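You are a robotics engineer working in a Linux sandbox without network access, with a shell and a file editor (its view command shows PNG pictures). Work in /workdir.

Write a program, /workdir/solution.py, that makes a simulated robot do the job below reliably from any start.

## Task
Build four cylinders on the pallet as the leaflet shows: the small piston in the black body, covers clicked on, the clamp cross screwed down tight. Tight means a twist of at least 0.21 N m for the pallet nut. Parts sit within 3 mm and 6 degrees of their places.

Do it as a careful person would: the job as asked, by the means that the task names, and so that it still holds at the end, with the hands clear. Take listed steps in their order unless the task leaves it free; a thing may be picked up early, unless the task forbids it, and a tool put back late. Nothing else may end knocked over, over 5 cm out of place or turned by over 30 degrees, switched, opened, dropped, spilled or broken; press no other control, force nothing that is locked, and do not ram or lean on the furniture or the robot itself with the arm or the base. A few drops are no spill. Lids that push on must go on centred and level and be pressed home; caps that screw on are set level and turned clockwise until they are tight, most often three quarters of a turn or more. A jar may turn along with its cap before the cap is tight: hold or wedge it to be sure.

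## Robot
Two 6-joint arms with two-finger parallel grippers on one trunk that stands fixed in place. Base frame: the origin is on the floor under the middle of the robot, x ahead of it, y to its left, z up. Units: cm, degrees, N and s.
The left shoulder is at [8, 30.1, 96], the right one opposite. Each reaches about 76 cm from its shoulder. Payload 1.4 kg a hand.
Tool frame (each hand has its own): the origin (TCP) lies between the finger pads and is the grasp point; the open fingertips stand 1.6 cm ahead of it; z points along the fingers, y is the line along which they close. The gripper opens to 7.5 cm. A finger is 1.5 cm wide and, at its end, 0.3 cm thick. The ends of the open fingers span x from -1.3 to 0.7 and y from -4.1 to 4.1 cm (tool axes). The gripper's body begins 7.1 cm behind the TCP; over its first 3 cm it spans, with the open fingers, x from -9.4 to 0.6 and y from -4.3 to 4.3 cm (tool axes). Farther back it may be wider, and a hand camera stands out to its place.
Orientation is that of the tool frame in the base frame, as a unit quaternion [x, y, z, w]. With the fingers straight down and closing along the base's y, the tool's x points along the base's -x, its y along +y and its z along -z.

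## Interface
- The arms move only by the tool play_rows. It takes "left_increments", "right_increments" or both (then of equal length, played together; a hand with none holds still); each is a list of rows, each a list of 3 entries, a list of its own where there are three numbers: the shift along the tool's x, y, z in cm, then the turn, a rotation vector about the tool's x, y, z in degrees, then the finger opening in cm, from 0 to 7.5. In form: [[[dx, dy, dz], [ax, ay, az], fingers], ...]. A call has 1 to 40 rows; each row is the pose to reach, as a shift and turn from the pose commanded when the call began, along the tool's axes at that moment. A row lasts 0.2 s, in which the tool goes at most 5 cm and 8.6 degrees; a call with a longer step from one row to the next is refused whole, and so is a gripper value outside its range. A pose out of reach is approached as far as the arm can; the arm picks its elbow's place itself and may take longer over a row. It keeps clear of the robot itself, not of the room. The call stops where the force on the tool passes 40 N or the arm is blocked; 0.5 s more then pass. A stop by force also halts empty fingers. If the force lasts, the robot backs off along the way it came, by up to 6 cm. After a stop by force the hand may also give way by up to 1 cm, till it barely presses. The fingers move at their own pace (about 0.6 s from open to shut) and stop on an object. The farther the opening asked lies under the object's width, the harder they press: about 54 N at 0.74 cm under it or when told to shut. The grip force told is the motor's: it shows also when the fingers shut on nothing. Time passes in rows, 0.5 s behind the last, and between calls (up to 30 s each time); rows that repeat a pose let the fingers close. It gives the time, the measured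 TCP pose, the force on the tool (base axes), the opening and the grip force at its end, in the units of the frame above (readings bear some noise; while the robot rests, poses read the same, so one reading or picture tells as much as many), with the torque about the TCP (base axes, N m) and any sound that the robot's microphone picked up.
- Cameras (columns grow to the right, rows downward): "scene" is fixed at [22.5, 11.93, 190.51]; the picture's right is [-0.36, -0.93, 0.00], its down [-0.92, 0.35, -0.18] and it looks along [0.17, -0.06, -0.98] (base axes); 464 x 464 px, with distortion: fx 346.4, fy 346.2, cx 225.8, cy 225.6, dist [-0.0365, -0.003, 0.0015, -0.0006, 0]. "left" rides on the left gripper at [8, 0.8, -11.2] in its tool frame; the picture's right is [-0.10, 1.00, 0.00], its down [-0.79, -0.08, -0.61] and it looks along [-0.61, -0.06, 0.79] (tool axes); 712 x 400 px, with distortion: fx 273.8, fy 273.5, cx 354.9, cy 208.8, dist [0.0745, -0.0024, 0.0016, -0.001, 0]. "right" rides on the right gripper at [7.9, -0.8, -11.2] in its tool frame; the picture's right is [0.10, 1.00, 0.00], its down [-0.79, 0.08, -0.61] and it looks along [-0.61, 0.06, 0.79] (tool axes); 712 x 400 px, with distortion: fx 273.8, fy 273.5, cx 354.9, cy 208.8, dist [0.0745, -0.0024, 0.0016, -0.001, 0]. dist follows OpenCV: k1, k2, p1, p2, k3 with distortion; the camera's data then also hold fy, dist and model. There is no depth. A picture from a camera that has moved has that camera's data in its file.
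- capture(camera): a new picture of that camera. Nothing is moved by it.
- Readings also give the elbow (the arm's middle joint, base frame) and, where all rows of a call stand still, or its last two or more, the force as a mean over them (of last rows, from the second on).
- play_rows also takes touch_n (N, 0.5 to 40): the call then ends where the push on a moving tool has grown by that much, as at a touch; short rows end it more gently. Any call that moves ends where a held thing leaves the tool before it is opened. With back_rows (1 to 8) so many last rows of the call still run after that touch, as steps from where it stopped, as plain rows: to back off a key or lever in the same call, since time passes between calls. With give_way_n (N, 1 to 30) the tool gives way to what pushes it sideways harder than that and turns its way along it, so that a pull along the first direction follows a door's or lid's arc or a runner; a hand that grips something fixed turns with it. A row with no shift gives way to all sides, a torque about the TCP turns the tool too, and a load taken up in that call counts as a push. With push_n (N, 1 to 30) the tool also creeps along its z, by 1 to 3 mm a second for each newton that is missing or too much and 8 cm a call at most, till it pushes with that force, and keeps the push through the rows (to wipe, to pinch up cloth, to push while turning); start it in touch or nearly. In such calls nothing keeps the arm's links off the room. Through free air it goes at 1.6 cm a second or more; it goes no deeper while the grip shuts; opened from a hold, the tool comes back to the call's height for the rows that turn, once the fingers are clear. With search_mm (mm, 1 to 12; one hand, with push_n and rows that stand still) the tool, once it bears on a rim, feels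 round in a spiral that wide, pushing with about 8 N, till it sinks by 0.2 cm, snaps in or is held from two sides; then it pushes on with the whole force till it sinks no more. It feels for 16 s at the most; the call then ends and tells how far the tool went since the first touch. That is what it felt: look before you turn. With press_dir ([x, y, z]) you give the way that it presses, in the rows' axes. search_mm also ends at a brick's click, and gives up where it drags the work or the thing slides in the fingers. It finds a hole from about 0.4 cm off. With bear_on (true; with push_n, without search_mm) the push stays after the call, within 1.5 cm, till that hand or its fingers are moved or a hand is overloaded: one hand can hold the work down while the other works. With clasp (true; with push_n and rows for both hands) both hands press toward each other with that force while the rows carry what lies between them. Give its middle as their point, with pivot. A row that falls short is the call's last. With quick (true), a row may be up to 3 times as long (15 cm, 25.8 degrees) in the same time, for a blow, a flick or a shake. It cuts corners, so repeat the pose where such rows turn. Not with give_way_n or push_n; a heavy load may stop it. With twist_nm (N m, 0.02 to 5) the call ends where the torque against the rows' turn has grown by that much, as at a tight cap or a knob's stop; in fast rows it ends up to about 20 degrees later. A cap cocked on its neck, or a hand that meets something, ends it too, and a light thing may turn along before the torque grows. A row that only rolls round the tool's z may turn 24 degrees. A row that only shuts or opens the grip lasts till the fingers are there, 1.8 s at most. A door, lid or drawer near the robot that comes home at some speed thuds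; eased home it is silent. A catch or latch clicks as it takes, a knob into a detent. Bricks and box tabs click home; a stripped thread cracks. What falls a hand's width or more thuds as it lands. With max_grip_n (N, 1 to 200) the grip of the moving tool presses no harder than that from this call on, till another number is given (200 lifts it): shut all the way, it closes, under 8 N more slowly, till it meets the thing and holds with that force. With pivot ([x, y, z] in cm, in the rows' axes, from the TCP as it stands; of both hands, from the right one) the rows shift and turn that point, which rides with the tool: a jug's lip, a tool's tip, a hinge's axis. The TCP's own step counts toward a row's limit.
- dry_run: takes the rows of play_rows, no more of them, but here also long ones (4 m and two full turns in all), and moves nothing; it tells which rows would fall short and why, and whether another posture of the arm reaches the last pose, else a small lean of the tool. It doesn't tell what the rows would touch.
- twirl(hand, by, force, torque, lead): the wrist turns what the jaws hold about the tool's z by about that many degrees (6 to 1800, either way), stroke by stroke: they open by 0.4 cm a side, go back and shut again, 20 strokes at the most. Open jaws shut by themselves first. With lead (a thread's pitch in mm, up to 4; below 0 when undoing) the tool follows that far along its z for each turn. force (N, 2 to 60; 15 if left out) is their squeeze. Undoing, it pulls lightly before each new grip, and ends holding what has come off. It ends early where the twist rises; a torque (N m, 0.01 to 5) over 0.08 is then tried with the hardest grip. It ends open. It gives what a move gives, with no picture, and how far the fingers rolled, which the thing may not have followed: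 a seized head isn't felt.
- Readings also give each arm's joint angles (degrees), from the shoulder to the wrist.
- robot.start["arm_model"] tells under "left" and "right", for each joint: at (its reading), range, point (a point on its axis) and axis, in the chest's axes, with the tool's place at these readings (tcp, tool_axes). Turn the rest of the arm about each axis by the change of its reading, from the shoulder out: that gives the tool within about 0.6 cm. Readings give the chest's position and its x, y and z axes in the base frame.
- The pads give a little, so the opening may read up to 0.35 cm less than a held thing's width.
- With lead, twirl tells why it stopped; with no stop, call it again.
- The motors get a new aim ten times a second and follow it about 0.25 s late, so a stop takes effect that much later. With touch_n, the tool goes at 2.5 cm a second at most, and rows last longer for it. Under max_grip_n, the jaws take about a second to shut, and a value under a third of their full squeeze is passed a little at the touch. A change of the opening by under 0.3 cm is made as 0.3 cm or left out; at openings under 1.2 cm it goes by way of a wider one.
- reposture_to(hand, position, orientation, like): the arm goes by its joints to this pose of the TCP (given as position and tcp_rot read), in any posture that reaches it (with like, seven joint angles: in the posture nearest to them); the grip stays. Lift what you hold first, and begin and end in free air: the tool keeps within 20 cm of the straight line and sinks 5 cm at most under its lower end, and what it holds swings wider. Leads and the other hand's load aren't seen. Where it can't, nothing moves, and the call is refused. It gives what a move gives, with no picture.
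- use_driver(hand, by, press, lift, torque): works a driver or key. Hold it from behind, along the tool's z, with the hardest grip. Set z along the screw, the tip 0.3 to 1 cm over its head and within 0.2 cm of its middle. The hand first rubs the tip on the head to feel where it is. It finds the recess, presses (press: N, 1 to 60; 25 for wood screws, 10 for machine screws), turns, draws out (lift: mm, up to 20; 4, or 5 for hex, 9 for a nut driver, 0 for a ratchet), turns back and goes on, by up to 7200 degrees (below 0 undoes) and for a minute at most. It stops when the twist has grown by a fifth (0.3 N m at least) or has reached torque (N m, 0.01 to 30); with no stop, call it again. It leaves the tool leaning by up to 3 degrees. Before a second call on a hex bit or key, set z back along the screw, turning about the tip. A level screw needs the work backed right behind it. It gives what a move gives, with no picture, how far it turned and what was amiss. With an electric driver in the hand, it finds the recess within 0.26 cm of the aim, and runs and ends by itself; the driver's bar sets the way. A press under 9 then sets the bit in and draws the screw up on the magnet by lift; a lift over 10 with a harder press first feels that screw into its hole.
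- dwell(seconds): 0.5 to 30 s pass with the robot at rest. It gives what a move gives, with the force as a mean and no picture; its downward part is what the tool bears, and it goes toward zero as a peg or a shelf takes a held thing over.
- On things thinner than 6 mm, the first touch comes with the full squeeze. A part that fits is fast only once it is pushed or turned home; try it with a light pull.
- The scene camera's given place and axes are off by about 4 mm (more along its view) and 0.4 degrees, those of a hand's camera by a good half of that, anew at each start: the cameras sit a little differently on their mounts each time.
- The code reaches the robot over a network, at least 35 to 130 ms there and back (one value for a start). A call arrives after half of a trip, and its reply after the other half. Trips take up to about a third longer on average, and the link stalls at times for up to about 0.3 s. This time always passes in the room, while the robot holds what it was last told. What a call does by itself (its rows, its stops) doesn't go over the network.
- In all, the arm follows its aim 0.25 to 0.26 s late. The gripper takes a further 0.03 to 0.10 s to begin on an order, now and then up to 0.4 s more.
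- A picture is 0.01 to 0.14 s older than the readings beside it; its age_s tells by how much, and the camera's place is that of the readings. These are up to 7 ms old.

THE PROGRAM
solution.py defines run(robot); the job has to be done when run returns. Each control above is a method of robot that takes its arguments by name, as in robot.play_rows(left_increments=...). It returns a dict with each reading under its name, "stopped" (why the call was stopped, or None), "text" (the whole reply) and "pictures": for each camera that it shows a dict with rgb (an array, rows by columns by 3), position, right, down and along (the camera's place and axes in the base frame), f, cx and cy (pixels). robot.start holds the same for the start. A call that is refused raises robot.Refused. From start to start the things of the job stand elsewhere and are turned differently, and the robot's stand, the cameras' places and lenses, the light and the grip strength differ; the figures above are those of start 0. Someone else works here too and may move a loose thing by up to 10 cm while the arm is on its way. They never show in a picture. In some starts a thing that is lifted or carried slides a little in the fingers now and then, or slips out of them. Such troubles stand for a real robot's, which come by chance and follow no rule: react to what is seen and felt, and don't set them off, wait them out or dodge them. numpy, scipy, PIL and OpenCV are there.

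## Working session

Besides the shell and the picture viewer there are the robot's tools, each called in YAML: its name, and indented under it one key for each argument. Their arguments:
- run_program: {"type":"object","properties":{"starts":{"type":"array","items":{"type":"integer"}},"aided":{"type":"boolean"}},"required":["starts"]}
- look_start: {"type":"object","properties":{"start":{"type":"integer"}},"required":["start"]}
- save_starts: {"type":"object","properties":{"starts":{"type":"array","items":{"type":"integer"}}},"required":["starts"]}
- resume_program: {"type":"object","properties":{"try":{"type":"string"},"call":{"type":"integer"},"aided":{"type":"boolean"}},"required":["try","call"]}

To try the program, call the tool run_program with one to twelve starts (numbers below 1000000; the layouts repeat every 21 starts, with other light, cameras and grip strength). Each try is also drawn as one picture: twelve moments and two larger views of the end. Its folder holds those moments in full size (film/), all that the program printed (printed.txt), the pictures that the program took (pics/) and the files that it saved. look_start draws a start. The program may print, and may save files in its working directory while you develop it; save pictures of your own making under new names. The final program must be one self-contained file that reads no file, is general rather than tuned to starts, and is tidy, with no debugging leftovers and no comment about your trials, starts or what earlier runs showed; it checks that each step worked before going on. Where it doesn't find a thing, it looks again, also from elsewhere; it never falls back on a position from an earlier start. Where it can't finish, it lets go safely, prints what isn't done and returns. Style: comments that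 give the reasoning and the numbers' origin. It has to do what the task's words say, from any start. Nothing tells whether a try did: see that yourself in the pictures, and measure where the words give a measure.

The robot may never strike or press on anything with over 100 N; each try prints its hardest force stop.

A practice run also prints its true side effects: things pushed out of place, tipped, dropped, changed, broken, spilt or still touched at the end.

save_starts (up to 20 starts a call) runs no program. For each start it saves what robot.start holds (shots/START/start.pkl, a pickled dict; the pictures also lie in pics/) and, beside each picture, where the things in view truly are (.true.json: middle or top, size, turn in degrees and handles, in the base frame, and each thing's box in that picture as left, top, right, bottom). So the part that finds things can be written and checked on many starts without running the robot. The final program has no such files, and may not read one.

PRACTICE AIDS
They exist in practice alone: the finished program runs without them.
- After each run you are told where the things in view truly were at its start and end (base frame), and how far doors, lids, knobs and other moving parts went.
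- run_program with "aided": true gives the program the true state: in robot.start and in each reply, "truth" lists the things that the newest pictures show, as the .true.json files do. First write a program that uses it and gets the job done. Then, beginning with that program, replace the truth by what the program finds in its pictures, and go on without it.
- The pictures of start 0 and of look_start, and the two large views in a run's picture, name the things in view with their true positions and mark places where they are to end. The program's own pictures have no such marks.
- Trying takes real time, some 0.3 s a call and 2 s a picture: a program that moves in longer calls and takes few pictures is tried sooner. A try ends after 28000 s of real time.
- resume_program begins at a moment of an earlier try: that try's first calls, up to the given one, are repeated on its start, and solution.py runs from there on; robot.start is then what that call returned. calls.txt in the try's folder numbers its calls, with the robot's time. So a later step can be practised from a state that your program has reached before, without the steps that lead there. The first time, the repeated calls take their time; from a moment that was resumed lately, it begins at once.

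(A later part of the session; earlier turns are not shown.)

```bash
cd /workdir; cat src/s70_arm.py src/s75_plan.py dev_tail.py; cat tmp/lg.sh
```

```text
# ---------------------------------------------------------------- moving an arm


class Trouble(Exception):
    """A step didn't work out; the text says how."""


class Dropped(Trouble):
    pass


# The joints' stiffness (N m per radian), from pressing the fingertips on the bench.
STIFFNESS = np.array([80.0, 80.0, 80.0, 10.0, 10.0, 10.0])


def between(a, b, share):
    return pose(a[:3, 3] + share * (b - a)[:3, 3], a[:3, :3] @ turn(share * turn_of(inv(a) @ b)))


def rows_needed(a, b, length, angle=8.2):
    return int(max(1, np.ceil(norm((b - a)[:3, 3]) / length), np.ceil(norm(turn_of(inv(a) @ b)) / angle)))


def line(a, b, length, angle=8.2):
    count = rows_needed(a, b, length, angle)
    return [between(a, b, (k + 1) / count) for k in range(count)]


class Arm:
    """One arm.  Poses are true ones unless they are called readings; the aim is the reading last commanded."""

    def __init__(self, robot, world, name):
        self.robot, self.world, self.name, self.side = robot, world, name, 1 if name == "left" else -1
        self.take(robot.start)
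        self.aim, self.opening, self.trim, self.halted = self.reading, 7.5, np.zeros(6), False
        self.eye = world.add_eye(self.side, inv(self.reading) @ Picture(robot.start["pictures"][name]).read)
        self.errors = self.eye.errors

    def take(self, reply):
        def read(what):
            return np.array(reply[f"{self.name}_{what}"], float)

        self.reading = pose(read("position"), Rotation.from_quat(read("tcp_rot")).as_matrix())
        self.force, self.torque, self.width = read("contact_force"), read("wrist_torque"), float(read("gripper_width"))
        self.text = reply["text"]

    def tool(self):
        return self.errors.true(self.reading)

    def strain(self, poses):
        """For tool poses: the wrist's distance from the shoulder, and how far the joints are from their stops."""
        offsets, front, back = self.errors.parts(joints_for(self.side, self.reading)[0], self.errors.values)
        q, stretch = joints_for(self.side, inv(front) @ poses @ inv(back))
        q = q - offsets
        return stretch, np.minimum(q - [-100, -80, 0, -88, 2, -118], [100, 100, 170, 88, 178, 118] - q).min(-1)

    def reading_for(self, at):
        reading = self.errors.read(at)
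        if reading is None:
            raise Trouble(f"the {self.name} arm doesn't reach {at[:3, 3].round()}")
        return reading

    def play(self, readings, opening=None, **options):
        """Commands one reading per row.  Returns why the arm stopped early, or None."""
        self.opening = self.opening if opening is None else float(np.clip(opening, 0, 7.5))
        # A row may be 5 cm and 8.6 degrees long.
        readings = [at for a, b in zip([self.aim] + readings[:-1], readings) for at in line(a, b, 4.9, 8.5)]
        for first in range(0, len(readings), 40):
            steps = [step_of(inv(self.aim) @ at) for at in readings[first:first + 40]]
            rows = [[step[:3].tolist(), step[3:].tolist(), self.opening] for step in steps]
            try:
                reply = self.robot.play_rows(**{self.name + "_increments": rows}, **options)
            except self.robot.Refused as refusal:
                raise Trouble(f"a move was refused: {refusal}")
            self.take(reply)
            self.aim, self.eye.opening = readings[first + len(rows) - 1], self.width
            stopped = reply["stopped"] or ("commanded pose is now" in self.text or "out of reach" in self.text) and "out of reach"
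            if stopped:
                self.aim, self.trim, self.halted = self.reading, np.zeros(6), True
            if self.eye.load and self.opening == 0 and self.width < self.eye.load.kind.width - 0.6:
                raise Dropped(f"the {self.eye.load.kind.name} left the fingers")
            if stopped:
                return stopped
        return None

    def grip(self, opening, **options):
        self.play([self.aim], opening, **options)

    def trimmed(self, reading):
        return pose(reading[:3, 3] + self.trim[:3], turn(self.trim[3:]) @ reading[:3, :3])

    def go(self, at, length=1.0, learn=1.0, opening=None, **options):
        """A straight, short move.  Friction holds each joint some 0.3 degrees off its command; what that leaves over
        (or the share of it in learn) is added to the next commands."""
        reading = self.reading_for(at)
        stopped = self.play(line(self.aim, self.trimmed(reading), length, 6.0), opening, **options)
        if not stopped:
            self.learn(reading, learn)
        return stopped

    def learn(self, reading, share):
        left_over = turn_of(reading @ inv(self.reading))
        self.trim[:3] = np.clip(self.trim[:3] + share * (reading - self.reading)[:3, 3], -1.6, 1.6)
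        self.trim[3:] = np.clip(self.trim[3:] + 0.7 * share * left_over * (abs(left_over) > 0.3), -2.5, 2.5)

    def settle(self, at, level, height, tries=4, length=0.6):
        """Goes there, and again till the tool is within level of the place and within height of its height."""
        for _ in range(tries):
            miss = (self.tool() - at)[:3, 3]
            if norm(miss[:2]) < level and abs(miss[2]) < height and norm(turn_of(inv(at) @ self.tool())) < 0.8:
                break
            if self.go(at, length):
                raise Trouble(f"the {self.name} hand met something")

    def pushing(self, reading, force):
        """The command that makes the soft joints press straight down with this force (N) while the tool is held here."""
        q = joints_for(self.side, reading)[0]
        sinking = [(tool_for(self.side, q) - tool_for(self.side, q + 0.1 * e))[2, 3] / 100 / np.radians(0.1) for e in np.eye(6)]
        return tool_for(self.side, q + np.degrees(force * np.array(sinking) / STIFFNESS))

    def within_reach(self, at):
        """The pose, drawn toward the shoulder if need be."""
        while self.strain(at)[0] > 51.1:
            at = moved(at, 0.3 * unit((root_of(self.side) - at[:3, 3]) * [1, 1, 0]))
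        return at

    def travel(self, goal, room, opening=None):
        """Straight up, across by the joints as low as the things allow, and straight down to the goal."""
        start = self.tool()
        points = hand_points(max(self.width, opening or 0), self.eye.mount)
        if self.eye.load:
            points = np.r_[points, load_points(self.eye.load.kind, self.eye.hold)]
        # A part may have been moved unseen, so nothing passes lower than the tallest of them (4.6 cm) and 1 cm more.
        lowest = max(max(min(at[2, 3], 88.0), at[2, 3] + TABLE_Z + 5.6 - carry(at, points[:, :3])[:, 2].min()) for at in (start, goal))
        for height in np.arange(lowest, 104, 1.0):
            ends = [self.within_reach(moved(at, UP * max(0, height - at[2, 3]))) for at in (start, goal)]
            q0, q1 = [joints_for(self.side, self.reading_for(at))[0] for at in ends]
            across = np.array([tool_for(self.side, q0 + share * (q1 - q0)) for share in np.linspace(0, 1, 31)])
            true = np.array([self.errors.true(across[0]) @ inv(across[0]), self.errors.true(across[-1]) @ inv(across[-1])])
            path = [between(*true, share) @ at for share, at in zip(np.linspace(0, 1, 31), across)]
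            # On the move the tool strays from its command by up to a centimetre.
            if room.clearance(np.array(path), points, 1.2).min() > 1.5:
                break
        else:
            raise Trouble("there is no free way for the hand")
        # The first and the last row are short, to start and end gently.
        pace = np.cumsum([0] + [max(norm((b - a)[:3, 3]) / (3.6 if self.eye.load else 4.5), norm(turn_of(inv(a) @ b)) / 7.8)
                                for a, b in zip(across[:-1], across[1:])])
        marks = np.r_[0.4, np.linspace(0.4, pace[-1] - 0.4, int(pace[-1] + 0.2) + 1)[1:], pace[-1]] if pace[-1] > 1 else pace[-1:]
        last = self.reading_for(goal)
        up = line(self.aim, across[0], 2.0) if ends[0][2, 3] > start[2, 3] + 0.3 else []
        over = [tool_for(self.side, q0 + share * (q1 - q0)) for share in np.interp(marks, pace, np.linspace(0, 1, 31))]
        down = line(across[-1], last, 1.6) if ends[1][2, 3] > goal[2, 3] + 0.05 else []
        rows = up + over + down
        stopped = self.play(rows + rows[-1:], opening)
        if stopped:
            raise Trouble(f"the {self.name} hand was stopped on its way: {stopped}")
        # A stop leaves the robot's own command known to a centimetre only.  In free air the tool shows where it is.
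        if self.halted:
            self.aim, self.halted = self.reading, False
        self.trim = np.r_[(self.aim - self.reading)[:3, 3], np.zeros(3)]

    def picture(self):
        return self.robot.capture(camera=self.name)["pictures"][self.name]

    def look(self, scatter=None):
        view = self.world.open_view(self.eye, self.picture())
        self.world.learn(view, scatter)
        return view


# ---------------------------------------------------------------- planning the grips
# Straight down, the arms reach only 49 cm, so most grips are tilted.  A part stays upright only if it is put down
# with the tilt that it was taken with.  Where no tilt suits both ends, it is put down in between and taken anew.

TILTS = np.arange(0.0, 61, 5)
YAWS = np.arange(-180.0, 180, 5)
GRIP_AXES = np.array([[orient(yaw, tilt) for yaw in YAWS] for tilt in TILTS])
# One more putting down and taking up costs as much as a grip with no room to spare.
HOP_COST = 6.0


def grip_pose(kind, place, axes):
    """The tool's poses, for the given axes, that hold a part standing at place."""
    out = np.zeros(axes.shape[:-2] + (4, 4))
    out[..., :3, :3], out[..., 3, 3] = axes, 1
    out[..., :2, 3] = place[:2] - (axes @ PAD)[..., :2]
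    out[..., 2, 3] = place[2] + kind.finger_height - (axes @ [FINGER_NEAR, 0, FINGER_TIP])[..., 2]
    return out


class Hop:
    """One carrying of a part: the arm, the tool's axes where it takes and where it leaves it, and its pose there."""

    def __init__(self, cost, arm, take, leave, goal, last):
        self.cost, self.arm, self.take, self.leave, self.goal, self.last = cost, arm, take, leave, goal, last


def grip_costs(arm, kind, place, room, opening, rise):
    """What each tilt and yaw costs at one place, from which the hand also has to rise; infinite where it can't be."""
    poses = grip_pose(kind, place, GRIP_AXES)
    stretch, spare = arm.strain(poses)
    above = arm.strain(poses + pose(UP * rise) - np.eye(4))[0]
    can = (stretch < 50.7) & (above < 51.2) & (spare > 5)
    gap = np.zeros(can.shape)
    gap[can] = room.clearance(poses[can], hand_points(opening, arm.eye.mount))
    out = place - root_of(arm.side)
    askew = wrap(YAWS - np.degrees(np.arctan2(out[1], out[0])))
    cost = (((TILTS[:, None] - 22) / 25) ** 2 + (askew / 70) ** 2 + (np.maximum(stretch - 48, 0) / 2) ** 2
            + (np.maximum(1.5 - gap, 0) / 0.5) ** 2 + (np.maximum(15 - spare, 0) / 10) ** 2)
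    return np.where(can & (gap > 0.3), cost, np.inf)


def join(take, leave):
    """For each turn of the part (in steps of YAWS from 0): the cost of the best pair of grips, its tilt and first yaw."""
    count = len(YAWS)
    later = (np.arange(count)[:, None] + np.arange(count)) % count
    both = (take[:, None, :] + leave[:, later]).transpose(1, 0, 2).reshape(count, -1)
    return both.min(1), *np.unravel_index(both.argmin(1), take.shape)


class Planner:
    def __init__(self, world, arms):
        self.world, self.arms = world, arms

    def room(self, without=(), axis=None):
        """The room between the standing things.  What stands on the given axis belongs between the fingers."""
        columns = np.concatenate([columns_of(t) for t in self.world.standing() if t not in without])
        return Room(columns if axis is None else columns[norm(columns[:, :2] - axis[:2], axis=1) > 0.4])

    def spots(self, thing, room):
        """A few free places on the bench near the arms, each with the turns (as in join) at which the thing fits."""
        world, kind = self.world, thing.kind
        # What the thing covers now is bench too.
        covered = [norm(world.cells - c[:2], axis=-1) < c[3] + 2.0 for c in columns_of(thing)]
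        bare = cv2.morphologyEx((world.bare | np.any(covered, 0)).astype(np.uint8), cv2.MORPH_CLOSE, np.ones((3, 3)))
        inside = cv2.distanceTransform(np.pad(bare, 1), cv2.DIST_L2, 5)[1:-1, 1:-1]
        places = world.cells[inside > (6.5 if kind is PALLET else kind.radius + 1.5)]
        points = load_points(kind, np.eye(4)) + [0, 0, 0.05, 0]
        yaws = yaw_of(thing.at) + YAWS + 180 if kind.period else np.zeros(1)
        # The nearer the middle between the arms, the more grips there are; the pallet mostly needs room to turn.
        liked = np.array([44.0, 30.0] if kind is PALLET else [38.0, np.clip(thing.at[1, 3], -8, 8)])
        places = places[np.argsort(norm(places - liked, axis=1))]
        found = []
        while len(places) and len(found) < 6:
            poses = np.array([upright(*places[0], TABLE_Z, yaw) for yaw in yaws])
            cells = np.rint(np.array([carry(at, points[:, :3])[:, :2] for at in poses]) - world.cells[0, 0]).astype(int)
            cells = cells.clip(0, np.array(bare.shape) - 1)
            fits = (room.clearance(poses, points) > (1.0 if kind.period else 2.2)) & bare[cells[..., 0], cells[..., 1]].all(1)
            if fits.any():
                found.append((poses[0, :3, 3], np.broadcast_to(fits, YAWS.shape)))
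            places = places[norm(places - places[0], axis=1) > (5.0 if fits.any() else 1.5)]
        return found

    def plan(self, thing, goal, rise, relay=True):
        """The first hop of the cheapest way to bring the thing to its goal pose, or None."""
        kind, count = thing.kind, len(YAWS)
        turns = np.arange(count) * 360.0 / count
        needed = yaw_of(goal) - yaw_of(thing.at)
        right_turn = abs(wrap(turns - needed, kind.period)) <= 180 / count if kind.period else np.ones(count, bool)
        here, there = self.room(axis=thing.at[:3, 3]), self.room([thing], goal[:3, 3])
        takes = {arm: grip_costs(arm, kind, thing.at[:3, 3], here, kind.width + TAKE_GAP, 4.5) for arm in self.arms}
        leaves = {arm: grip_costs(arm, kind, goal[:3, 3], there, kind.width + LEAVE_GAP, rise) for arm in self.arms}

        def first_hop(leave, rest, place, last):
            hops = []
            for arm in self.arms:
                cost, tilt, yaw = join(takes[arm], leave[arm])
                k = (cost + rest).argmin()
                turned = turns[k] + (wrap(needed - turns[k], kind.period) if last and kind.period else 0)
                hops.append(Hop((cost + rest)[k], arm, GRIP_AXES[tilt[k], yaw[k]], turn(UP * turned) @ GRIP_AXES[tilt[k], yaw[k]],
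                                upright(*place, yaw_of(thing.at) + turned), last))
            return hops

        hops = first_hop(leaves, np.where(right_turn, 0, np.inf), goal[:3, 3], True)
        if relay and min(hop.cost for hop in hops) > HOP_COST + 2:
            room = self.room([thing])
            spots = self.spots(thing, room)
            grips = [{arm: grip_costs(arm, kind, place, room, kind.width + TAKE_GAP, 4.5) for arm in self.arms} for place, _ in spots]
            later = (np.arange(count)[:, None] + np.arange(count)) % count

            def onward(a, b, rest):
                """The cost from each turn at a, by one hop to b, where rest is the cost from each turn on."""
                return (np.min([join(a[arm], b[arm])[0] for arm in self.arms], 0) + rest[later]).min(1)

            rests = [np.where(fits, HOP_COST + onward(a, leaves, np.where(right_turn, 0, np.inf)), np.inf) for a, (_, fits) in zip(grips, spots)]
            for _ in range(2 if kind.period else 1):
                rests = [np.where(fits, np.min([rest] + [HOP_COST + onward(a, b, r) for b, r in zip(grips, rests)], 0), np.inf)
                         for a, (_, fits), rest in zip(grips, spots, rests)]
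            for (place, _), grip, rest in zip(spots, grips, rests):
                hops += first_hop(grip, rest, place, False)
        best = min(hops, key=lambda hop: hop.cost)
        return best if np.isfinite(best.cost) else None


# How much wider than a part the fingers stand when they come down on it, and when they let it go.
TAKE_GAP, LEAVE_GAP = 1.8, 1.0




# ================================================================ development harness (not part of the final program)
import pickle as _pickle, time as _time, traceback as _tb, os as _os, sys as _sys
np.set_printoptions(suppress=True, linewidth=200, precision=2)
cv2.setNumThreads(1)
class _Rec:
    def __init__(s, robot):
        s.r, s.start, s.Refused, s.n, s.t = robot, robot.start, robot.Refused, 0, 0.0
        s.f = open('rec.pkl', 'wb'); s.put('start', {}, robot.start)
    def put(s, name, kw, rep):
        out = dict(rep)
        out['pictures'] = {c: {**p, 'rgb': cv2.imencode('.png', p['rgb'], [cv2.IMWRITE_PNG_COMPRESSION, 1])[1]} for c, p in rep.get('pictures', {}).items()}
        _pickle.dump((name, kw, out), s.f); s.f.flush()
    def __getattr__(s, name):
        def call(**kw):
            s.n += 1
            try: rep = getattr(s.r, name)(**kw)
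            except s.Refused as e:
                s.put(name, kw, {'refused': str(e)}); raise
            s.t = rep.get('t', s.t); s.put(name, kw, rep); return rep
        return call
_R = [None]; _LOG = [None]
def note(*a):
    print('[%d %.0f]' % (_R[0].n, _R[0].t), *a, file=_LOG[0] or _sys.stdout, flush=True)
_play = Arm.play
def _p(self, readings, opening=None, **o):
    try: r = _play(self, readings, opening, **o); return r
    finally:
        extra = [l for l in self.text.split('\n') if not l.startswith(('left_', 'right_', 't:', 'chest', 'left joints', 'right joints'))]
        note('   ', self.name[0], len(readings), 'rows', (self.tool()[:3, 3]), 'lag', (self.aim - self.reading)[:3, 3], 'F', self.force, 'T', self.torque, 'w', self.width, o or '', extra or '')
Arm.play = _p
_learn = World.learn
def _l(self, view, scatter=None):
    before = view.camera() @ inv(view.eye.mount); _learn(self, view, scatter); after = view.camera() @ inv(view.eye.mount)
    note('    look', 'shift', (after - before)[:3, 3], turn_of(after @ inv(before)), ' '.join('%s%s:%.2f/%d' % ('*' if t is view.eye.load else '', t.kind.name.replace(' ', '')[:6], view.shares[t], view.counts[t]) for t in view.shares if t and view.counts[t] >= 3))
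    im = (255 * (view.picture.raw / 255.) ** 0.75).astype(np.uint8)
    im = cv2.resize(im, None, fx=2, fy=2, interpolation=cv2.INTER_CUBIC)
    for f in (getattr(view, 'fit', None), getattr(view, 'load_fit', None)):
      if f is not None and f.edges is not None:
        e = f.edges; st = np.array(f.poses)[e.owner]; X = np.einsum('kij,kj->ki', st[:, :3, :3], e.own) + st[:, :3, 3]
        for uv, ok in zip(view.picture.project(X), f.found):
            cv2.circle(im, tuple(np.rint(((uv + 0.5) * 2 - 0.5) * 8).astype(int).tolist()), 6, (0, 255, 0) if ok else (255, 0, 255), -1, cv2.LINE_AA, 3)
    _os.makedirs('look', exist_ok=True); cv2.imwrite('look/%04d.jpg' % _R[0].n, im[::-1, ::-1, ::-1], [cv2.IMWRITE_JPEG_QUALITY, 85])
World.learn = _l
_KN = {k.name: k for k in KINDS}
def _dump(job):
    w = job.world
    _os.makedirs('state', exist_ok=True)
    _pickle.dump(dict(things=[{**vars(t), 'kind': t.kind.name} for t in w.things], doubt=w.doubt, bare=w.bare, parked=[a in job.parked for a in job.arms],
        arms=[dict(aim=a.aim, opening=a.opening, mount=a.eye.mount, given=a.eye.given_mount, gain=a.eye.gain, values=a.errors.values, posture=a.errors.posture) for a in job.arms]),
        open('state/%d.pkl' % _R[0].n, 'wb'))
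def _restore(robot, path):
    S = _pickle.load(open(path, 'rb')); start = robot.start
    robot.start = {**robot.dwell(seconds=0.5), 'pictures': {c: robot.capture(camera=c)['pictures'][c] for c in ('left', 'right')}}
    job = Job(robot); w = job.world; w.doubt, w.bare = S['doubt'], S['bare']
    for d in S['things']:
        t = Thing(_KN[d['kind']], d['at'], d['slot']); vars(t).update({**d, 'kind': t.kind}); w.things.append(t)
    for a, d, p in zip(job.arms, S['arms'], S['parked']):
        a.aim, a.opening, a.eye.mount, a.eye.given_mount, a.eye.gain, a.errors.values, a.errors.posture = [d[k] for k in 'aim opening mount given gain values posture'.split()]
        a.eye.opening = a.width
        if p: job.parked.add(a)
    return job
_bring = Job.bring
def _b(self, seat):
    for t in self.world.all_of(seat.kind):
        if t.placed and norm((t.at - seat.at(0))[:2, 3]) < 1.5 and getattr(self, 'resumed', 0): seat.thing = t; return
    self.resumed = 0; _dump(self); return _bring(self, seat)
Job.bring = _b
if 'RESUME' in globals():
    def run(robot):
        job = _restore(robot, RESUME); job.resumed = 1
        (globals().get('after') or Job.finish)(job)
_run = run
def run(robot):
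    _R[0] = robot if getattr(type(robot), 'replay', 0) is True else _Rec(robot)
    _LOG[0] = open('log.txt', 'w'); t0 = _time.time()
    try: _run(_R[0])
    except Exception: note(_tb.format_exc()); print("\n".join(l[:150] for l in _tb.format_exc().split("\n") if "^^" not in l)[-500:])
    print('real %.0f cpu %.0f' % (_time.time() - t0, _time.process_time()))
#!/bin/bash
awk -v a=$2 -v b=$3 '{n=substr($1,2)+0} n>=a && n<=b' /workdir/runs/$1/log.txt | sed -E 's/ +/ /g; s/\[ /[/g; s/ \]/]/g; s/([^0-9])0\.([0-9])/\1.\2/g' | cut -c1-${4:-150}
```

run_program:
  starts: [0,1,2,3,4,6,7,8]
  aided: true

```text
start 0: the program ran to its end; ended at 860 s after 627 calls; force stops 0; side effects: none; picture: runs/012_start0/film.png
truly, at the start (base frame, cm): cylinder pallet middle [58.7, 44.2, 78.0], turned 17.0 degrees; cylinder body middle [35.8, 37.7, 75.6], turned -153.0 degrees; large piston middle [51.9, -32.7, 76.3], turned -146.0 degrees; return spring middle [36.0, -24.6, 74.8], turned -107.0 degrees; cylinder body middle [61.1, 28.0, 75.6], turned -14.0 degrees; small piston middle [44.5, -23.7, 76.3], turned 100.0 degrees; return spring middle [64.9, -19.4, 74.8], turned -88.0 degrees; cylinder body middle [29.3, 57.8, 75.6], turned -97.0 degrees; large piston middle [46.4, -9.7, 76.3], turned -125.0 degrees; return spring middle [40.2, -27.4, 74.8], turned 115.0 degrees; cylinder body middle [44.1, 53.0, 75.6], turned -168.0 degrees; large piston middle [39.6, -18.5, 76.3], turned 65.0 degrees; return spring middle [29.2, -23.9, 74.8], turned 2.0 degrees; clamp cross middle [54.8, -15.8, 75.1], turned -177.0 degrees; cylinder cover middle [44.1, 28.6, 74.7], turned 111.0 degrees; cylinder cover middle [55.9, -0.4, 74.7], turned 9.0 degrees
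truly, at the end (base frame, cm): cylinder pallet middle [51.5, 12.0, 79.0], turned -90.0 degrees; cylinder body middle [48.1, 8.6, 77.4], turned -170.0 degrees; large piston middle [48.2, 8.6, 78.5], turned -101.0 degrees; cylinder body middle [54.9, 8.6, 77.4], turned -44.0 degrees; small piston middle [54.9, 8.6, 78.5], turned 130.0 degrees; cylinder body middle [48.2, 15.4, 77.4], turned -171.0 degrees; large piston middle [54.9, 15.3, 78.5], turned -95.0 degrees; cylinder body middle [55.0, 15.3, 77.4], turned -177.0 degrees; large piston middle [48.1, 15.4, 78.5], turned 101.0 degrees; clamp cross middle [51.5, 12.0, 81.1], turned 179.0 degrees; cylinder cover middle [48.2, 15.4, 79.2], turned 91.0 degrees; cylinder cover middle [48.1, 8.6, 79.2], turned -31.0 degrees; cylinder cover middle [54.9, 8.6, 79.2], turned -58.0 degrees; cylinder cover middle [55.0, 15.3, 79.2], turned 31.0 degrees; pallet nut middle [51.5, 12.0, 83.5], turned 89.0 degrees; yellow patch lead middle [34.0, 73.0, 74.3]
done
real 1357 cpu 70

start 1: the program ran to its end; ended at 205 s after 203 calls; force stops 0; side effects: cy body0 is still touched; picture: runs/012_start1/film.png
truly, at the start (base frame, cm): cylinder pallet middle [56.9, 26.0, 78.0], turned 94.0 degrees; cylinder body middle [44.6, 35.3, 75.6], turned 94.0 degrees; large piston middle [42.3, -32.3, 76.3], turned -118.0 degrees; return spring middle [33.7, -32.3, 74.8], turned 137.0 degrees; cylinder body middle [43.4, 22.6, 75.6], turned 54.0 degrees; small piston middle [41.3, 14.1, 76.3], turned 121.0 degrees; return spring middle [46.9, -0.9, 74.8], turned 4.0 degrees; cylinder body middle [62.5, 38.6, 75.6], turned 81.0 degrees; large piston middle [52.2, -42.8, 76.3], turned -156.0 degrees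; return spring middle [39.6, -27.8, 74.8], turned 13.0 degrees; cylinder body middle [68.3, 4.4, 75.6], turned -68.0 degrees; large piston middle [44.3, -41.1, 76.3], turned -149.0 degrees; return spring middle [38.2, -35.4, 74.8], turned -87.0 degrees; clamp cross middle [62.0, -24.1, 75.1], turned -141.0 degrees; cylinder cover middle [49.8, 41.8, 74.7], turned 107.0 degrees; cylinder cover middle [43.0, -7.4, 74.7], turned -166.0 degrees
truly, at the end (base frame, cm): cylinder pallet middle [56.5, 1.9, 79.0], turned -90.0 degrees; cylinder body middle [59.8, 5.4, 79.6], turned 7.0 degrees; large piston middle [42.3, -32.3, 76.3], turned -118.0 degrees; return spring middle [33.7, -32.3, 74.8], turned 137.0 degrees; cylinder body middle [43.4, 22.6, 75.6], turned 54.0 degrees; return spring middle [46.9, -0.9, 74.8], turned 4.0 degrees; cylinder body middle [62.5, 38.6, 75.6], turned 81.0 degrees; large piston middle [52.2, -42.8, 76.3], turned -156.0 degrees; return spring middle [39.6, -27.8, 74.8], turned 13.0 degrees; cylinder body middle [68.3, 4.4, 75.6], turned -68.0 degrees; large piston middle [44.3, -41.1, 76.3], turned -149.0 degrees; return spring middle [38.2, -35.4, 74.8], turned -87.0 degrees; clamp cross middle [62.0, -24.1, 75.1], turned -141.0 degrees; cylinder cover middle [49.8, 41.8, 74.7], turned 107.0 degrees; cylinder cover middle [43.0, -7.4, 74.7], turned -166.0 degrees; cylinder cover middle [45.1, -21.8, 74.7], turned -2.0 degrees
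not done: the red body doesn't go in
real 369 cpu 27

start 2: the program ran to its end; ended at 1056 s after 781 calls; force stops 1, the hardest at 40 N; side effects: none; picture: runs/012_start2/film.png
truly, at the start (base frame, cm): cylinder pallet middle [69.1, 33.3, 78.0], turned -127.0 degrees; cylinder body middle [43.2, 20.2, 75.6], turned -144.0 degrees; large piston middle [57.0, 10.3, 76.3], turned 115.0 degrees; return spring middle [37.9, -35.3, 74.8], turned 71.0 degrees; cylinder body middle [50.1, 15.5, 75.6], turned 178.0 degrees; small piston middle [52.0, -41.9, 76.3], turned 39.0 degrees; return spring middle [44.4, -39.7, 74.8], turned 51.0 degrees; cylinder body middle [41.0, 29.8, 75.6], turned -64.0 degrees; large piston middle [40.2, -28.3, 76.3], turned -42.0 degrees; return spring middle [60.7, -37.6, 74.8], turned 150.0 degrees; cylinder body middle [36.2, 38.0, 75.6], turned -64.0 degrees; large piston middle [36.3, -43.2, 76.3], turned -120.0 degrees; return spring middle [72.9, -35.6, 74.8], turned 137.0 degrees; clamp cross middle [59.3, -23.6, 75.1], turned 100.0 degrees; cylinder cover middle [42.0, -6.1, 74.7], turned 91.0 degrees; cylinder cover middle [63.8, 18.7, 74.7], turned -95.0 degrees
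truly, at the end (base frame, cm): cylinder pallet middle [56.5, -3.0, 79.0], turned -90.0 degrees; cylinder body middle [59.9, 0.4, 77.4], turned 156.0 degrees; large piston middle [53.1, -6.3, 78.5], turned 95.0 degrees; cylinder body middle [59.9, -6.4, 77.4], turned -153.0 degrees; small piston middle [59.9, -6.4, 78.5], turned 78.0 degrees; cylinder body middle [53.1, 0.4, 77.4], turned -99.0 degrees; large piston middle [53.1, 0.4, 78.5], turned -12.0 degrees; cylinder body middle [53.1, -6.4, 77.4], turned -91.0 degrees; large piston middle [59.9, 0.5, 78.5], turned -68.0 degrees; return spring middle [53.1, -6.2, 77.7], turned 167.0 degrees; clamp cross middle [56.6, -3.0, 81.1], turned 91.0 degrees; cylinder cover middle [59.9, 0.4, 79.2], turned 88.0 degrees; cylinder cover middle [53.1, 0.4, 79.2], turned -120.0 degrees; cylinder cover middle [59.9, -6.4, 79.2], turned 155.0 degrees; cylinder cover middle [53.1, -6.4, 79.2], turned 127.0 degrees; pallet nut middle [56.5, -3.0, 83.5], turned 35.0 degrees
not done: the right hand met something
real 1846 cpu 81

start 3: the program ran to its end; ended at 867 s after 685 calls; force stops 0; side effects: none; picture: runs/012_start3/film.png
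truly, at the start (base frame, cm): cylinder pallet middle [49.6, 34.1, 78.0], turned -9.0 degrees; cylinder body middle [60.1, 12.2, 75.6], turned -116.0 degrees; large piston middle [47.1, -28.7, 76.3], turned 154.0 degrees; return spring middle [61.0, 0.8, 74.8], turned -91.0 degrees; cylinder body middle [29.0, -12.3, 75.6], turned -146.0 degrees; small piston middle [30.1, -1.4, 76.3], turned 165.0 degrees; return spring middle [41.4, -28.2, 74.8], turned -150.0 degrees; cylinder body middle [32.6, 15.9, 75.6], turned 112.0 degrees; large piston middle [32.6, -20.7, 76.3], turned 96.0 degrees; return spring middle [37.4, 1.8, 74.8], turned 152.0 degrees; cylinder body middle [31.2, 8.2, 75.6], turned 74.0 degrees; large piston middle [37.5, 7.3, 76.3], turned -46.0 degrees; return spring middle [24.8, -18.7, 74.8], turned 63.0 degrees; clamp cross middle [44.5, -17.7, 75.1], turned -113.0 degrees; cylinder cover middle [22.9, 1.0, 74.7], turned 106.0 degrees; cylinder cover middle [33.7, 34.1, 74.7], turned -118.0 degrees
truly, at the end (base frame, cm): cylinder pallet middle [46.5, 2.0, 79.0], turned -90.0 degrees; cylinder body middle [43.0, -1.4, 77.4], turned -91.0 degrees; large piston middle [43.1, 5.4, 78.5], turned -161.0 degrees; cylinder body middle [49.8, -1.4, 77.4], turned -122.0 degrees; small piston middle [49.8, -1.4, 78.5], turned 147.0 degrees; cylinder body middle [43.1, 5.4, 77.4], turned 107.0 degrees; large piston middle [43.0, -1.4, 78.5], turned 111.0 degrees; cylinder body middle [49.9, 5.4, 77.4], turned 125.0 degrees; clamp cross middle [46.5, 2.0, 81.1], turned -91.0 degrees; cylinder cover middle [43.1, 5.4, 79.2], turned 161.0 degrees; cylinder cover middle [49.8, -1.4, 79.2], turned -163.0 degrees; cylinder cover middle [43.0, -1.4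, 79.2], turned 30.0 degrees; cylinder cover middle [49.9, 5.4, 79.2], turned 118.0 degrees; pallet nut middle [46.5, 2.0, 83.5], turned -84.0 degrees; green patch lead middle [37.2, 63.0, 74.3]; yellow patch lead middle [29.0, 63.0, 74.3]
done
real 1444 cpu 84

start 4: the program ran to its end; ended at 950 s after 708 calls; force stops 0; side effects: none; picture: runs/012_start4/film.png
truly, at the start (base frame, cm): cylinder pallet middle [60.0, 34.8, 78.0], turned 105.0 degrees; cylinder body middle [61.7, 53.5, 75.6], turned 37.0 degrees; large piston middle [71.9, -19.0, 76.3], turned -19.0 degrees; return spring middle [36.9, 23.5, 74.8], turned 81.0 degrees; cylinder body middle [39.5, 44.6, 75.6], turned -10.0 degrees; small piston middle [47.6, -6.1, 76.3], turned 97.0 degrees; return spring middle [39.8, -8.6, 74.8], turned -121.0 degrees; cylinder body middle [46.3, 36.1, 75.6], turned -79.0 degrees; large piston middle [38.7, 5.5, 76.3], turned -28.0 degrees; return spring middle [45.5, -20.3, 74.8], turned -109.0 degrees; cylinder body middle [50.3, 51.4, 75.6], turned 64.0 degrees; large piston middle [34.2, -8.7, 76.3], turned -50.0 degrees; return spring middle [54.8, -29.4, 74.8], turned -82.0 degrees; clamp cross middle [61.6, -6.7, 75.1], turned -115.0 degrees; cylinder cover middle [41.2, 16.5, 74.7], turned -50.0 degrees; cylinder cover middle [35.8, 35.8, 74.7], turned -121.0 degrees
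truly, at the end (base frame, cm): cylinder pallet middle [56.5, 12.0, 79.0], turned -90.0 degrees; cylinder body middle [53.1, 8.7, 77.4], turned 7.0 degrees; large piston middle [53.1, 15.5, 78.5], turned 23.0 degrees; cylinder body middle [59.8, 8.7, 77.4], turned -75.0 degrees; cylinder body middle [53.1, 15.5, 77.4], turned -116.0 degrees; large piston middle [53.1, 8.7, 78.5], turned -17.0 degrees; cylinder body middle [59.9, 15.5, 77.4], turned -38.0 degrees; large piston middle [59.9, 15.5, 78.5], turned -10.0 degrees; clamp cross middle [56.5, 12.1, 81.1], turned -91.0 degrees; cylinder cover middle [59.9, 15.5, 79.2], turned -16.0 degrees; cylinder cover middle [53.1, 8.7, 79.2], turned -131.0 degrees; cylinder cover middle [59.8, 8.7, 79.2], turned 11.0 degrees; cylinder cover middle [53.1, 15.5, 79.2], turned 113.0 degrees; pallet nut middle [56.5, 12.0, 83.5], turned 157.0 degrees; yellow patch lead middle [39.0, 73.0, 74.3]; green patch lead middle [47.2, 73.0, 74.3]
done
real 1656 cpu 96

start 6: the program ran to its end; ended at 199 s after 196 calls; force stops 0; side effects: cy body1 is still touched; picture: runs/012_start6/film.png
truly, at the start (base frame, cm): cylinder pallet middle [67.1, 43.3, 78.0], turned 161.0 degrees; cylinder body middle [37.7, 55.0, 75.6], turned -166.0 degrees; large piston middle [47.6, -2.9, 76.3], turned -51.0 degrees; return spring middle [34.7, 16.7, 74.8], turned 40.0 degrees; cylinder body middle [68.9, 21.6, 75.6], turned 153.0 degrees; small piston middle [40.7, 4.3, 76.3], turned 150.0 degrees; return spring middle [39.0, -19.7, 74.8], turned -147.0 degrees; cylinder body middle [49.0, 30.0, 75.6], turned 13.0 degrees; large piston middle [34.7, -22.3, 76.3], turned 171.0 degrees; return spring middle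 [45.5, -11.6, 74.8], turned 48.0 degrees; cylinder body middle [42.6, 29.3, 75.6], turned -94.0 degrees; large piston middle [33.9, -6.1, 76.3], turned 109.0 degrees; return spring middle [35.1, 3.1, 74.8], turned -85.0 degrees; clamp cross middle [58.0, -7.4, 75.1], turned 124.0 degrees; cylinder cover middle [34.1, 21.9, 74.7], turned 91.0 degrees; cylinder cover middle [42.3, 10.3, 74.7], turned -84.0 degrees
truly, at the end (base frame, cm): cylinder pallet middle [56.5, 11.9, 79.0], turned -90.0 degrees; cylinder body middle [37.7, 55.0, 75.6], turned -166.0 degrees; large piston middle [47.6, -2.9, 76.3], turned -51.0 degrees; cylinder body middle [59.4, 8.7, 79.6], turned 133.0 degrees; small piston middle [40.7, 4.3, 76.3], turned 150.0 degrees; return spring middle [39.0, -19.7, 74.8], turned -147.0 degrees; cylinder body middle [49.0, 30.0, 75.6], turned 13.0 degrees; large piston middle [34.7, -22.3, 76.3], turned 171.0 degrees; return spring middle [45.5, -11.6, 74.8], turned 48.0 degrees; cylinder body middle [59.9, 15.3, 77.4], turned -74.0 degrees; large piston middle [33.9, -6.1, 76.3], turned 109.0 degrees; clamp cross middle [58.0, -7.4, 75.1], turned 124.0 degrees; cylinder cover middle [34.1, 21.9, 74.7], turned 91.0 degrees; cylinder cover middle [42.3, 10.3, 74.7], turned -84.0 degrees; cylinder cover middle [40.4, -1.2, 74.7], turned -97.0 degrees; cylinder cover middle [70.0, 15.2, 74.7], turned 178.0 degrees
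not done: the black body doesn't go in
real 317 cpu 22

start 7: the program ran to its end; ended at 623 s after 545 calls; force stops 0; side effects: cy body0 is still touched; cy cover1 is still touched; picture: runs/012_start7/film.png
truly, at the start (base frame, cm): cylinder pallet middle [56.6, 42.2, 78.0], turned -127.0 degrees; cylinder body middle [31.7, 29.3, 75.6], turned 3.0 degrees; large piston middle [59.5, 18.9, 76.3], turned 126.0 degrees; return spring middle [34.1, -29.1, 74.8], turned 52.0 degrees; cylinder body middle [34.4, 2.1, 75.6], turned -156.0 degrees; small piston middle [35.7, -22.1, 76.3], turned -52.0 degrees; return spring middle [38.7, 10.2, 74.8], turned 67.0 degrees; cylinder body middle [40.7, 34.7, 75.6], turned -87.0 degrees; large piston middle [38.9, -6.4, 76.3], turned 121.0 degrees; return spring middle [51.5, -24.9, 74.8], turned -20.0 degrees; cylinder body middle [42.9, 23.2, 75.6], turned -78.0 degrees; large piston middle [49.1, -17.6, 76.3], turned 101.0 degrees; return spring middle [29.2, -17.3, 74.8], turned 170.0 degrees; clamp cross middle [58.6, -12.2, 75.1], turned 164.0 degrees; cylinder cover middle [42.0, 45.9, 74.7], turned -47.0 degrees; cylinder cover middle [30.0, 22.8, 74.7], turned 149.0 degrees
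truly, at the end (base frame, cm): cylinder pallet middle [51.5, 7.0, 79.0], turned -90.0 degrees; cylinder body middle [46.8, 2.7, 80.0], turned 28.0 degrees; large piston middle [48.1, 10.4, 78.5], turned 109.0 degrees; return spring middle [48.1, 10.5, 77.7], turned 99.0 degrees; cylinder body middle [54.8, 3.6, 77.4], turned -140.0 degrees; small piston middle [54.8, 3.7, 78.5], turned -28.0 degrees; cylinder body middle [48.1, 10.4, 77.4], turned -123.0 degrees; large piston middle [54.9, 10.4, 78.5], turned 150.0 degrees; cylinder body middle [54.9, 10.4, 77.4], turned -48.0 degrees; large piston middle [46.8, 2.8, 81.1], turned 122.0 degrees; clamp cross middle [58.6, -12.2, 75.1], turned 164.0 degrees; cylinder cover middle [54.9, 10.4, 79.2], turned -62.0 degrees; cylinder cover middle [46.8, 2.8, 82.0], turned 123.0 degrees; cylinder cover middle [54.8, 3.6, 79.2], turned 4.0 degrees; cylinder cover middle [50.7, 21.9, 74.7], turned -40.0 degrees; pallet nut middle [41.2, -16.3, 75.3], turned -12.0 degrees
not done: the cover doesn't go in
real 1027 cpu 63

start 8: the program ran to its end; ended at 331 s after 301 calls; force stops 0; side effects: cy piston1 is still touched; picture: runs/012_start8/film.png
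truly, at the start (base frame, cm): cylinder pallet middle [54.5, 32.6, 78.0], turned -105.0 degrees; cylinder body middle [30.9, 44.7, 75.6], turned 163.0 degrees; large piston middle [39.4, -37.1, 76.3], turned -146.0 degrees; return spring middle [28.2, -15.9, 74.8], turned -2.0 degrees; cylinder body middle [35.5, 35.2, 75.6], turned -165.0 degrees; small piston middle [41.9, -5.6, 76.3], turned 43.0 degrees; return spring middle [65.3, -27.9, 74.8], turned 154.0 degrees; cylinder body middle [37.4, 48.1, 75.6], turned 105.0 degrees; large piston middle [60.8, -7.1, 76.3], turned 20.0 degrees; return spring middle [33.9, -4.4, 74.8], turned -34.0 degrees; cylinder body middle [34.8, 1.4, 75.6], turned -79.0 degrees; large piston middle [39.4, -28.1, 76.3], turned 31.0 degrees; return spring middle [27.6, -9.2, 74.8], turned 107.0 degrees; clamp cross middle [55.1, -17.1, 75.1], turned 95.0 degrees; cylinder cover middle [30.3, 18.4, 74.7], turned 136.0 degrees; cylinder cover middle [36.9, -13.2, 74.7], turned -103.0 degrees
truly, at the end (base frame, cm): cylinder pallet middle [51.5, 7.0, 79.0], turned -90.0 degrees; cylinder body middle [48.1, 3.6, 77.4], turned 114.0 degrees; large piston middle [39.4, -37.1, 76.3], turned -146.0 degrees; return spring middle [28.2, -15.9, 74.8], turned -2.0 degrees; cylinder body middle [54.9, 3.6, 77.4], turned 155.0 degrees; small piston middle [54.9, 3.7, 82.2], turned 49.0 degrees; return spring middle [65.3, -27.9, 74.8], turned 154.0 degrees; cylinder body middle [48.2, 10.3, 77.4], turned 54.0 degrees; large piston middle [60.8, -7.1, 76.3], turned 20.0 degrees; cylinder body middle [55.0, 10.4, 77.4], turned -14.0 degrees; large piston middle [39.4, -28.1, 76.3], turned 31.0 degrees; clamp cross middle [55.1, -17.1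, 75.1], turned 95.0 degrees; cylinder cover middle [36.9, -13.2, 74.7], turned -103.0 degrees; cylinder cover middle [30.2, -22.1, 74.7], turned 171.0 degrees; cylinder cover middle [38.7, 10.1, 74.7], turned 11.0 degrees; pallet nut middle [30.4, -39.3, 75.3], turned 35.0 degrees
not done: the small piston doesn't go in
real 533 cpu 41
```

```bash
cd /workdir; grep -n "HOP\|TROUBLE" runs/012_start1/log.txt | cut -c1-150; tmp/lg.sh 012_start1 55 100 190
```

```text
42:[26 31] HOP pallet [57.83 26.02] left cost 7.8 tilt 25 yaws 45 -50 [59. 26. 74.] False
100:[59 66] HOP pallet [58.97 26.03] left cost 0.9 tilt 30 yaws 45 -45 [56.86  2.   75.  ] True
136:[80 91] HOP red body [45.53 35.65] left cost 2.8 tilt 45 yaws 10 -75 [60.34  5.31 75.8 ] True
392:[203 205] TROUBLE the red body doesn't go in
[55 63] l 1 rows [58.89 26.23 78.17] lag [.86 -.1 .86] F [-.3 1.3 -2.8] T [-.02 .02 -.03] w 1.53 
[55 63] m4 [.05 .03 .31]
[56 64] l 2 rows [58.75 26.24 77.63] lag [.97 -.13 .96] F [-3. 0. -1.7] T [-.03 .03 .02] w 1.53 
[56 64] down to 0 [-.09 .04 -.02]
[57 65] l 1 rows [59.08 26.27 77.87] lag [.63 -.16 .72] F [1.8 .6 -.8] T [-.01 .03 -.04] w 2.64 
[58 66] l 5 rows [59.73 26.29 81.63] lag [.22 -.12 .73] F [-4.3 -.1 -1.] T [.05 -.06 .04] w 2.64 
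[59 66] look shift [-.08 -.04 .01] [-.02 -0. .02] basepl:.93/192 cover:.61/33 pallet:.92/666 blackb:.64/11 spring:.93/10
[59 66] stands pallet [-.02 .03 -0.] lean .1
[59 66] HOP pallet [58.97 26.03] left cost .9 tilt 30 yaws 45 -45 [56.86 2. 75.] True
[60 71] l 18 rows [58.89 26.01 85.27] lag [-.11 -.16 -.09] F [.1 -.1 -.1] T [-.02 .04 -.03] w 3.43 
[61 71] look shift [.04 .05 0.] [-.04 -0. .01] pallet:.97/532 cover:1.00/49 silver:.70/36
[61 71] gap 9.666358 miss [.14 .28 7.5]
[62 73] l 6 rows [58.77 25.72 78.58] lag [-.09 -.11 -.4] F [.1 -.2 1.2] T [-.01 .05 -.02] w 3.43 
[63 74] l 2 rows [58.84 25.78 77.71] lag [-.14 -.11 -.33] F [-.3 -.3 .9] T [0. 0. .03] w 3.43 
[64 74] look shift [-.01 -.01 -.01] [-.03 -.02 .01] pallet:.94/777 redbod:1.00/25 cover:.95/59 silver:1.00/10
[64 74] gap 9.786979 miss [.04 .01 -.08]
[65 75] l 1 rows [58.81 25.73 77.56] lag [-.12 -.06 -.2] F [-.2 0. .2] T [-.09 -.02 -.05] w 1.53 
[65 75] taken pallet width 1.53 off [.08 .05 .71]
[66 76] l 2 rows [58.78 25.71 77.66] lag [-.11 -.09 .77] F [5.6 -1.3 -3.3] T [.07 -.13 -.07] w 1.55 
[67 76] hold share .94/719 surprise .6 loose [-0. -.02 -.04 -.07 .07 .04] used [-0. -.02 -.04 -.07 .07 .04]
[67 76] look shift [-.01 -0. -.02] [-.03 .01 .02] *pallet:.94/719 redbod:.99/26 cover:.98/59 silver:.97/23
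[68 81] l 18 rows [55.64 2.94 80.63] lag [1.08 -.72 1.36] F [-4.7 3. -1.1] T [.01 .03 .02] w 1.55 
[69 81] hold share .92/704 surprise .6 loose [-.01 -.03 -.04 -.06 .08 .09] used [-.01 -.03 -.03 -.07 .08 .09]
[69 81] look shift [-.01 .08 .02] [.04 -.05 .09] *pallet:.92/704 basepl:.98/122 clampc:.99/106 cover:.95/47 redbod:.91/55 largep:.67/31 spring:1.00/4 spring:.83/25 cover:.61/43 nut:.79/33 la
[70 82] l 4 rows [56.95 2.14 81.42] lag [.87 -.71 1.36] F [-2.8 .8 -3.4] T [.03 .03 -.01] w 1.55 
[70 82] m1 [.25 -.06 -.03]
[71 84] l 2 rows [56.63 2.19 80.09] lag [.96 -.71 2.24] F [2.2 -1.5 -3.3] T [.05 .01 0.] w 1.55 
[71 84] m2 [-.06 -.01 -.91]
[72 84] hold share .91/704 surprise .6 loose [-.01 -.03 -.04 -.03 .04 .13] used [-.01 -.03 -.03 -.04 .04 .12]
[72 84] look shift [-.01 .05 -.06] [.08 0. .04] *pallet:.91/704 basepl:.98/93 clampc:.98/106 cover:.91/35 redbod:.89/58 largep:.68/30 spring:.83/25 cover:.64/43 nut:.83/35 largep:.67/27
[73 85] l 1 rows [56.64 2.21 80.27] lag [1.03 -.72 1.97] F [8.1 -4.5 -4.2] T [.05 .07 -.02] w 1.55 
[73 85] m3 [-.06 .01 -.38]
[74 86] l 1 rows [56.63 2.23 79.93] lag [1.09 -.74 1.98] F [1.5 -.9 -3.3] T [.03 .05 0.] w 1.55 
[74 86] m4 [-.07 .03 -.39]
[75 87] l 4 rows [56.72 2.24 79.88] lag [1.04 -.78 1.06] F [.3 -.7 -1.5] T [.09 .08 .06] w 1.55 
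[75 87] down to 1.8099999999999998 [.02 .04 .48]
[76 88] l 2 rows [56.67 2.33 79.3] lag [1.09 -.87 1.2] F [-1. -.2 -1.5] T [.02 .05 .01] w 1.55 
[76 88] down to 1.8099999999999998 [-.03 .13 -.1]
[77 89] l 1 rows [56.65 2.27 78.71] lag [1.11 -.8 1.43] F [.2 .3 -2.3] T [.02 .07 .04] w 1.55 
[77 89] down to 1.0 [-.05 .07 .12]
[78 90] l 1 rows [57.59 1.65 79.66] lag [.13 -.2 .49] F [.9 -.2 -1.1] T [0. -.03 0.] w 2.64 
[79 91] l 6 rows [58.47 .94 84.43] lag [.14 -.04 .33] F [-2.9 1. -.9] T [-.05 -.02 -.02] w 2.64 
[80 91] look shift [.05 -.02 .13] [-.11 -.1 .03] basepl:.96/114 clampc:.97/132 cover:.84/7 redbod:.91/77 largep:.63/17 pallet:.93/494 cover:.69/41 nut:.73/33 largep:.65/28
[80 91] stands pallet [.01 -.04 -.02] lean .1
[80 91] HOP red body [45.53 35.65] left cost 2.8 tilt 45 yaws 10 -75 [60.34 5.31 75.8] True
[81 96] l 17 rows [45.17 35.49 81.19] lag [-.07 .08 -.09] F [-.5 -.2 1.3] T [-.01 .01 -.02] w 5.85 
[82 96] look shift [-.04 -.05 0.] [-.02 .03 -.09] basepl:.98/39 redbod:.99/26 pallet:.86/44 redbod:.97/116 blackb:.93/67 cover:.97/63 silver:.90/34
[82 96] gap 4.673799 miss [.01 -.11 4.59]
[83 98] l 4 rows [45.11 35.55 77.09] lag [-.06 .08 -.08] F [-.2 .7 .6] T [.04 .09 .02] w 5.85 
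[84 98] l 1 rows [45.13 35.59 76.59] lag [-.07 .04 -.06] F [0. -1.4 .6] T [.03 .01 .01] w 5.85 
[85 98] look shift [.04 -.11 .04] [0. -0. -.1] basepl:.90/9 redbod:1.00/31 pallet:.96/26 redbod:.96/124 blackb:.89/65 cover:1.00/48 silver:.74/22
[85 98] gap 4.673799 miss [.07 -.07 .03]
[86 100] l 1 rows [45.19 35.42 76.65] lag [-.09 .1 -.08] F [-.5 .6 1.3] T [0. .04 .03] w 3.88 
[86 100] taken red body width 3.88 off [.34 .14 .85]
[87 101] l 3 rows [44.9 35.37 77.45] lag [.23 .1 .33] F [.6 .7 -1.9] T [.02 -.02 -.02] w 3.88 
[88 101] hold share .78/85 surprise 1.1 loose [.03 -.01 -.05 -.29 -.5 -.01] used [.02 -0. -.04 -.23 -.38 -0.]
[88 101] look shift [0. .06 -.01] [-.02 .03 .05] *redbod:.78/85 basepl:.85/13 redbod:1.00/26 pallet:.84/43 blackb:.79/71 cover:.93/58 silver:.90/18
[89 106] l 18 rows [60.27 5.86 81.14] lag [0. -.2 .01] F [-7.2 1. -.1] T [-.04 .01 -.01] w 3.88 
[90 106] hold share .88/85 surprise 2.4 loose [.1 -.06 -.04 -.28 -.28 .01] used [.06 -.03 -.04 -.16 -.17 0.]
[90 106] look shift [.05 .01 .25] [-.1 -.09 .29] *redbod:.88/85 basepl:.97/118 clampc:.50/6 cover:1.00/48 redbod:.93/91 largep:.74/30 spring:1.00/7 pallet:.91/610 cover:.80/30 spring:.89/18 
[90 106] looked for ['clamp cross'] new []
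[91 108] l 2 rows [60.2 5.69 80.78] lag [.1 -.29 -.18] F [0. 0. .3] T [.04 .02 .02] w 3.88 
[91 108] m1 [-.11 .09 .18]
[92 108] l 2 rows [60.39 5.58 79.9] lag [.01 -.27 .06] F [-2.8 .9 .1] T [.02 -.02 .01] w 3.88 
[92 108] m2 [.09 -.02 -.24]
[93 108] hold share .90/63 surprise 1.3 loose [.06 -.03 -.05 -.33 -.37 -.01] used [.03 -.02 -.05 -.25 -.29 0.]
[93 108] look shift [0. .05 -.15] [.1 .03 -.02] *redbod:.90/63 basepl:.98/98 cover:.94/47 redbod:.93/94 largep:.73/25 spring:1.00/8 pallet:.87/541 cover:.71/31 spring:.83/13 cover:.75/36
[93 108] looked for ['clamp cross'] new []
[94 110] l 1 rows [60.39 5.58 79.82] lag [-.09 -.22 .04] F [-.1 .6 -.5] T [-.01 .03 -.02] w 3.88 
[94 110] m3 [.11 -.05 .02]
[95 110] l 1 rows [60.24 5.8 79.31] lag [-0. -.4 .21] F [-6.1 .7 .3] T [-.01 -.04 .05] w 3.88 
[95 110] m4 [-.05 .16 -.16]
[96 112] l 3 rows [60.13 5.62 80.84] lag [.14 -.32 .74] F [-.3 .5 -1.8] T [.01 -.05 -.01] w 3.88 
[97 112] hold share .90/80 surprise 1.3 loose [.06 -.03 -.04 -.23 -.25 -0.] used [.04 -.02 -.04 -.16 -.18 0.]
[97 112] look shift [-.04 -.01 -.04] [.03 .05 -.02] *redbod:.90/80 basepl:.90/118 cover:.98/48 redbod:.95/94 largep:.64/29 spring:.93/8 pallet:.91/582 cover:.80/30 spring:.98/19 cover:.74/34
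[97 112] looked for ['clamp cross'] new []
[98 113] l 2 rows [60.3 5.57 80.77] lag [-.03 -.27 -.03] F [7.7 -1.4 -1.9] T [.03 .05 0.] w 3.88 
[98 113] m1 [.01 -.06 .17]
[99 114] l 2 rows [60.23 5.48 80.14] lag [.03 -.13 -.03] F [5.3 -.8 -.9] T [-.05 .01 -.04] w 3.88 
[99 114] m2 [-.06 -.15 -0.]
[100 114] hold share .89/67 surprise 1.5 loose [.08 -.04 -.04 -.26 -.29 -0.] used [.04 -.02 -.04 -.18 -.21 0.]
[100 114] look shift [.07 .01 .03] [.01 -.01 .02] *redbod:.89/67 basepl:.95/102 cover:1.00/48 redbod:.96/96 largep:.67/26 spring:.93/8 pallet:.89/569 cover:.75/32 spring:.87/19 cover:.68/34
[100 114] looked for ['clamp cross'] new []
```

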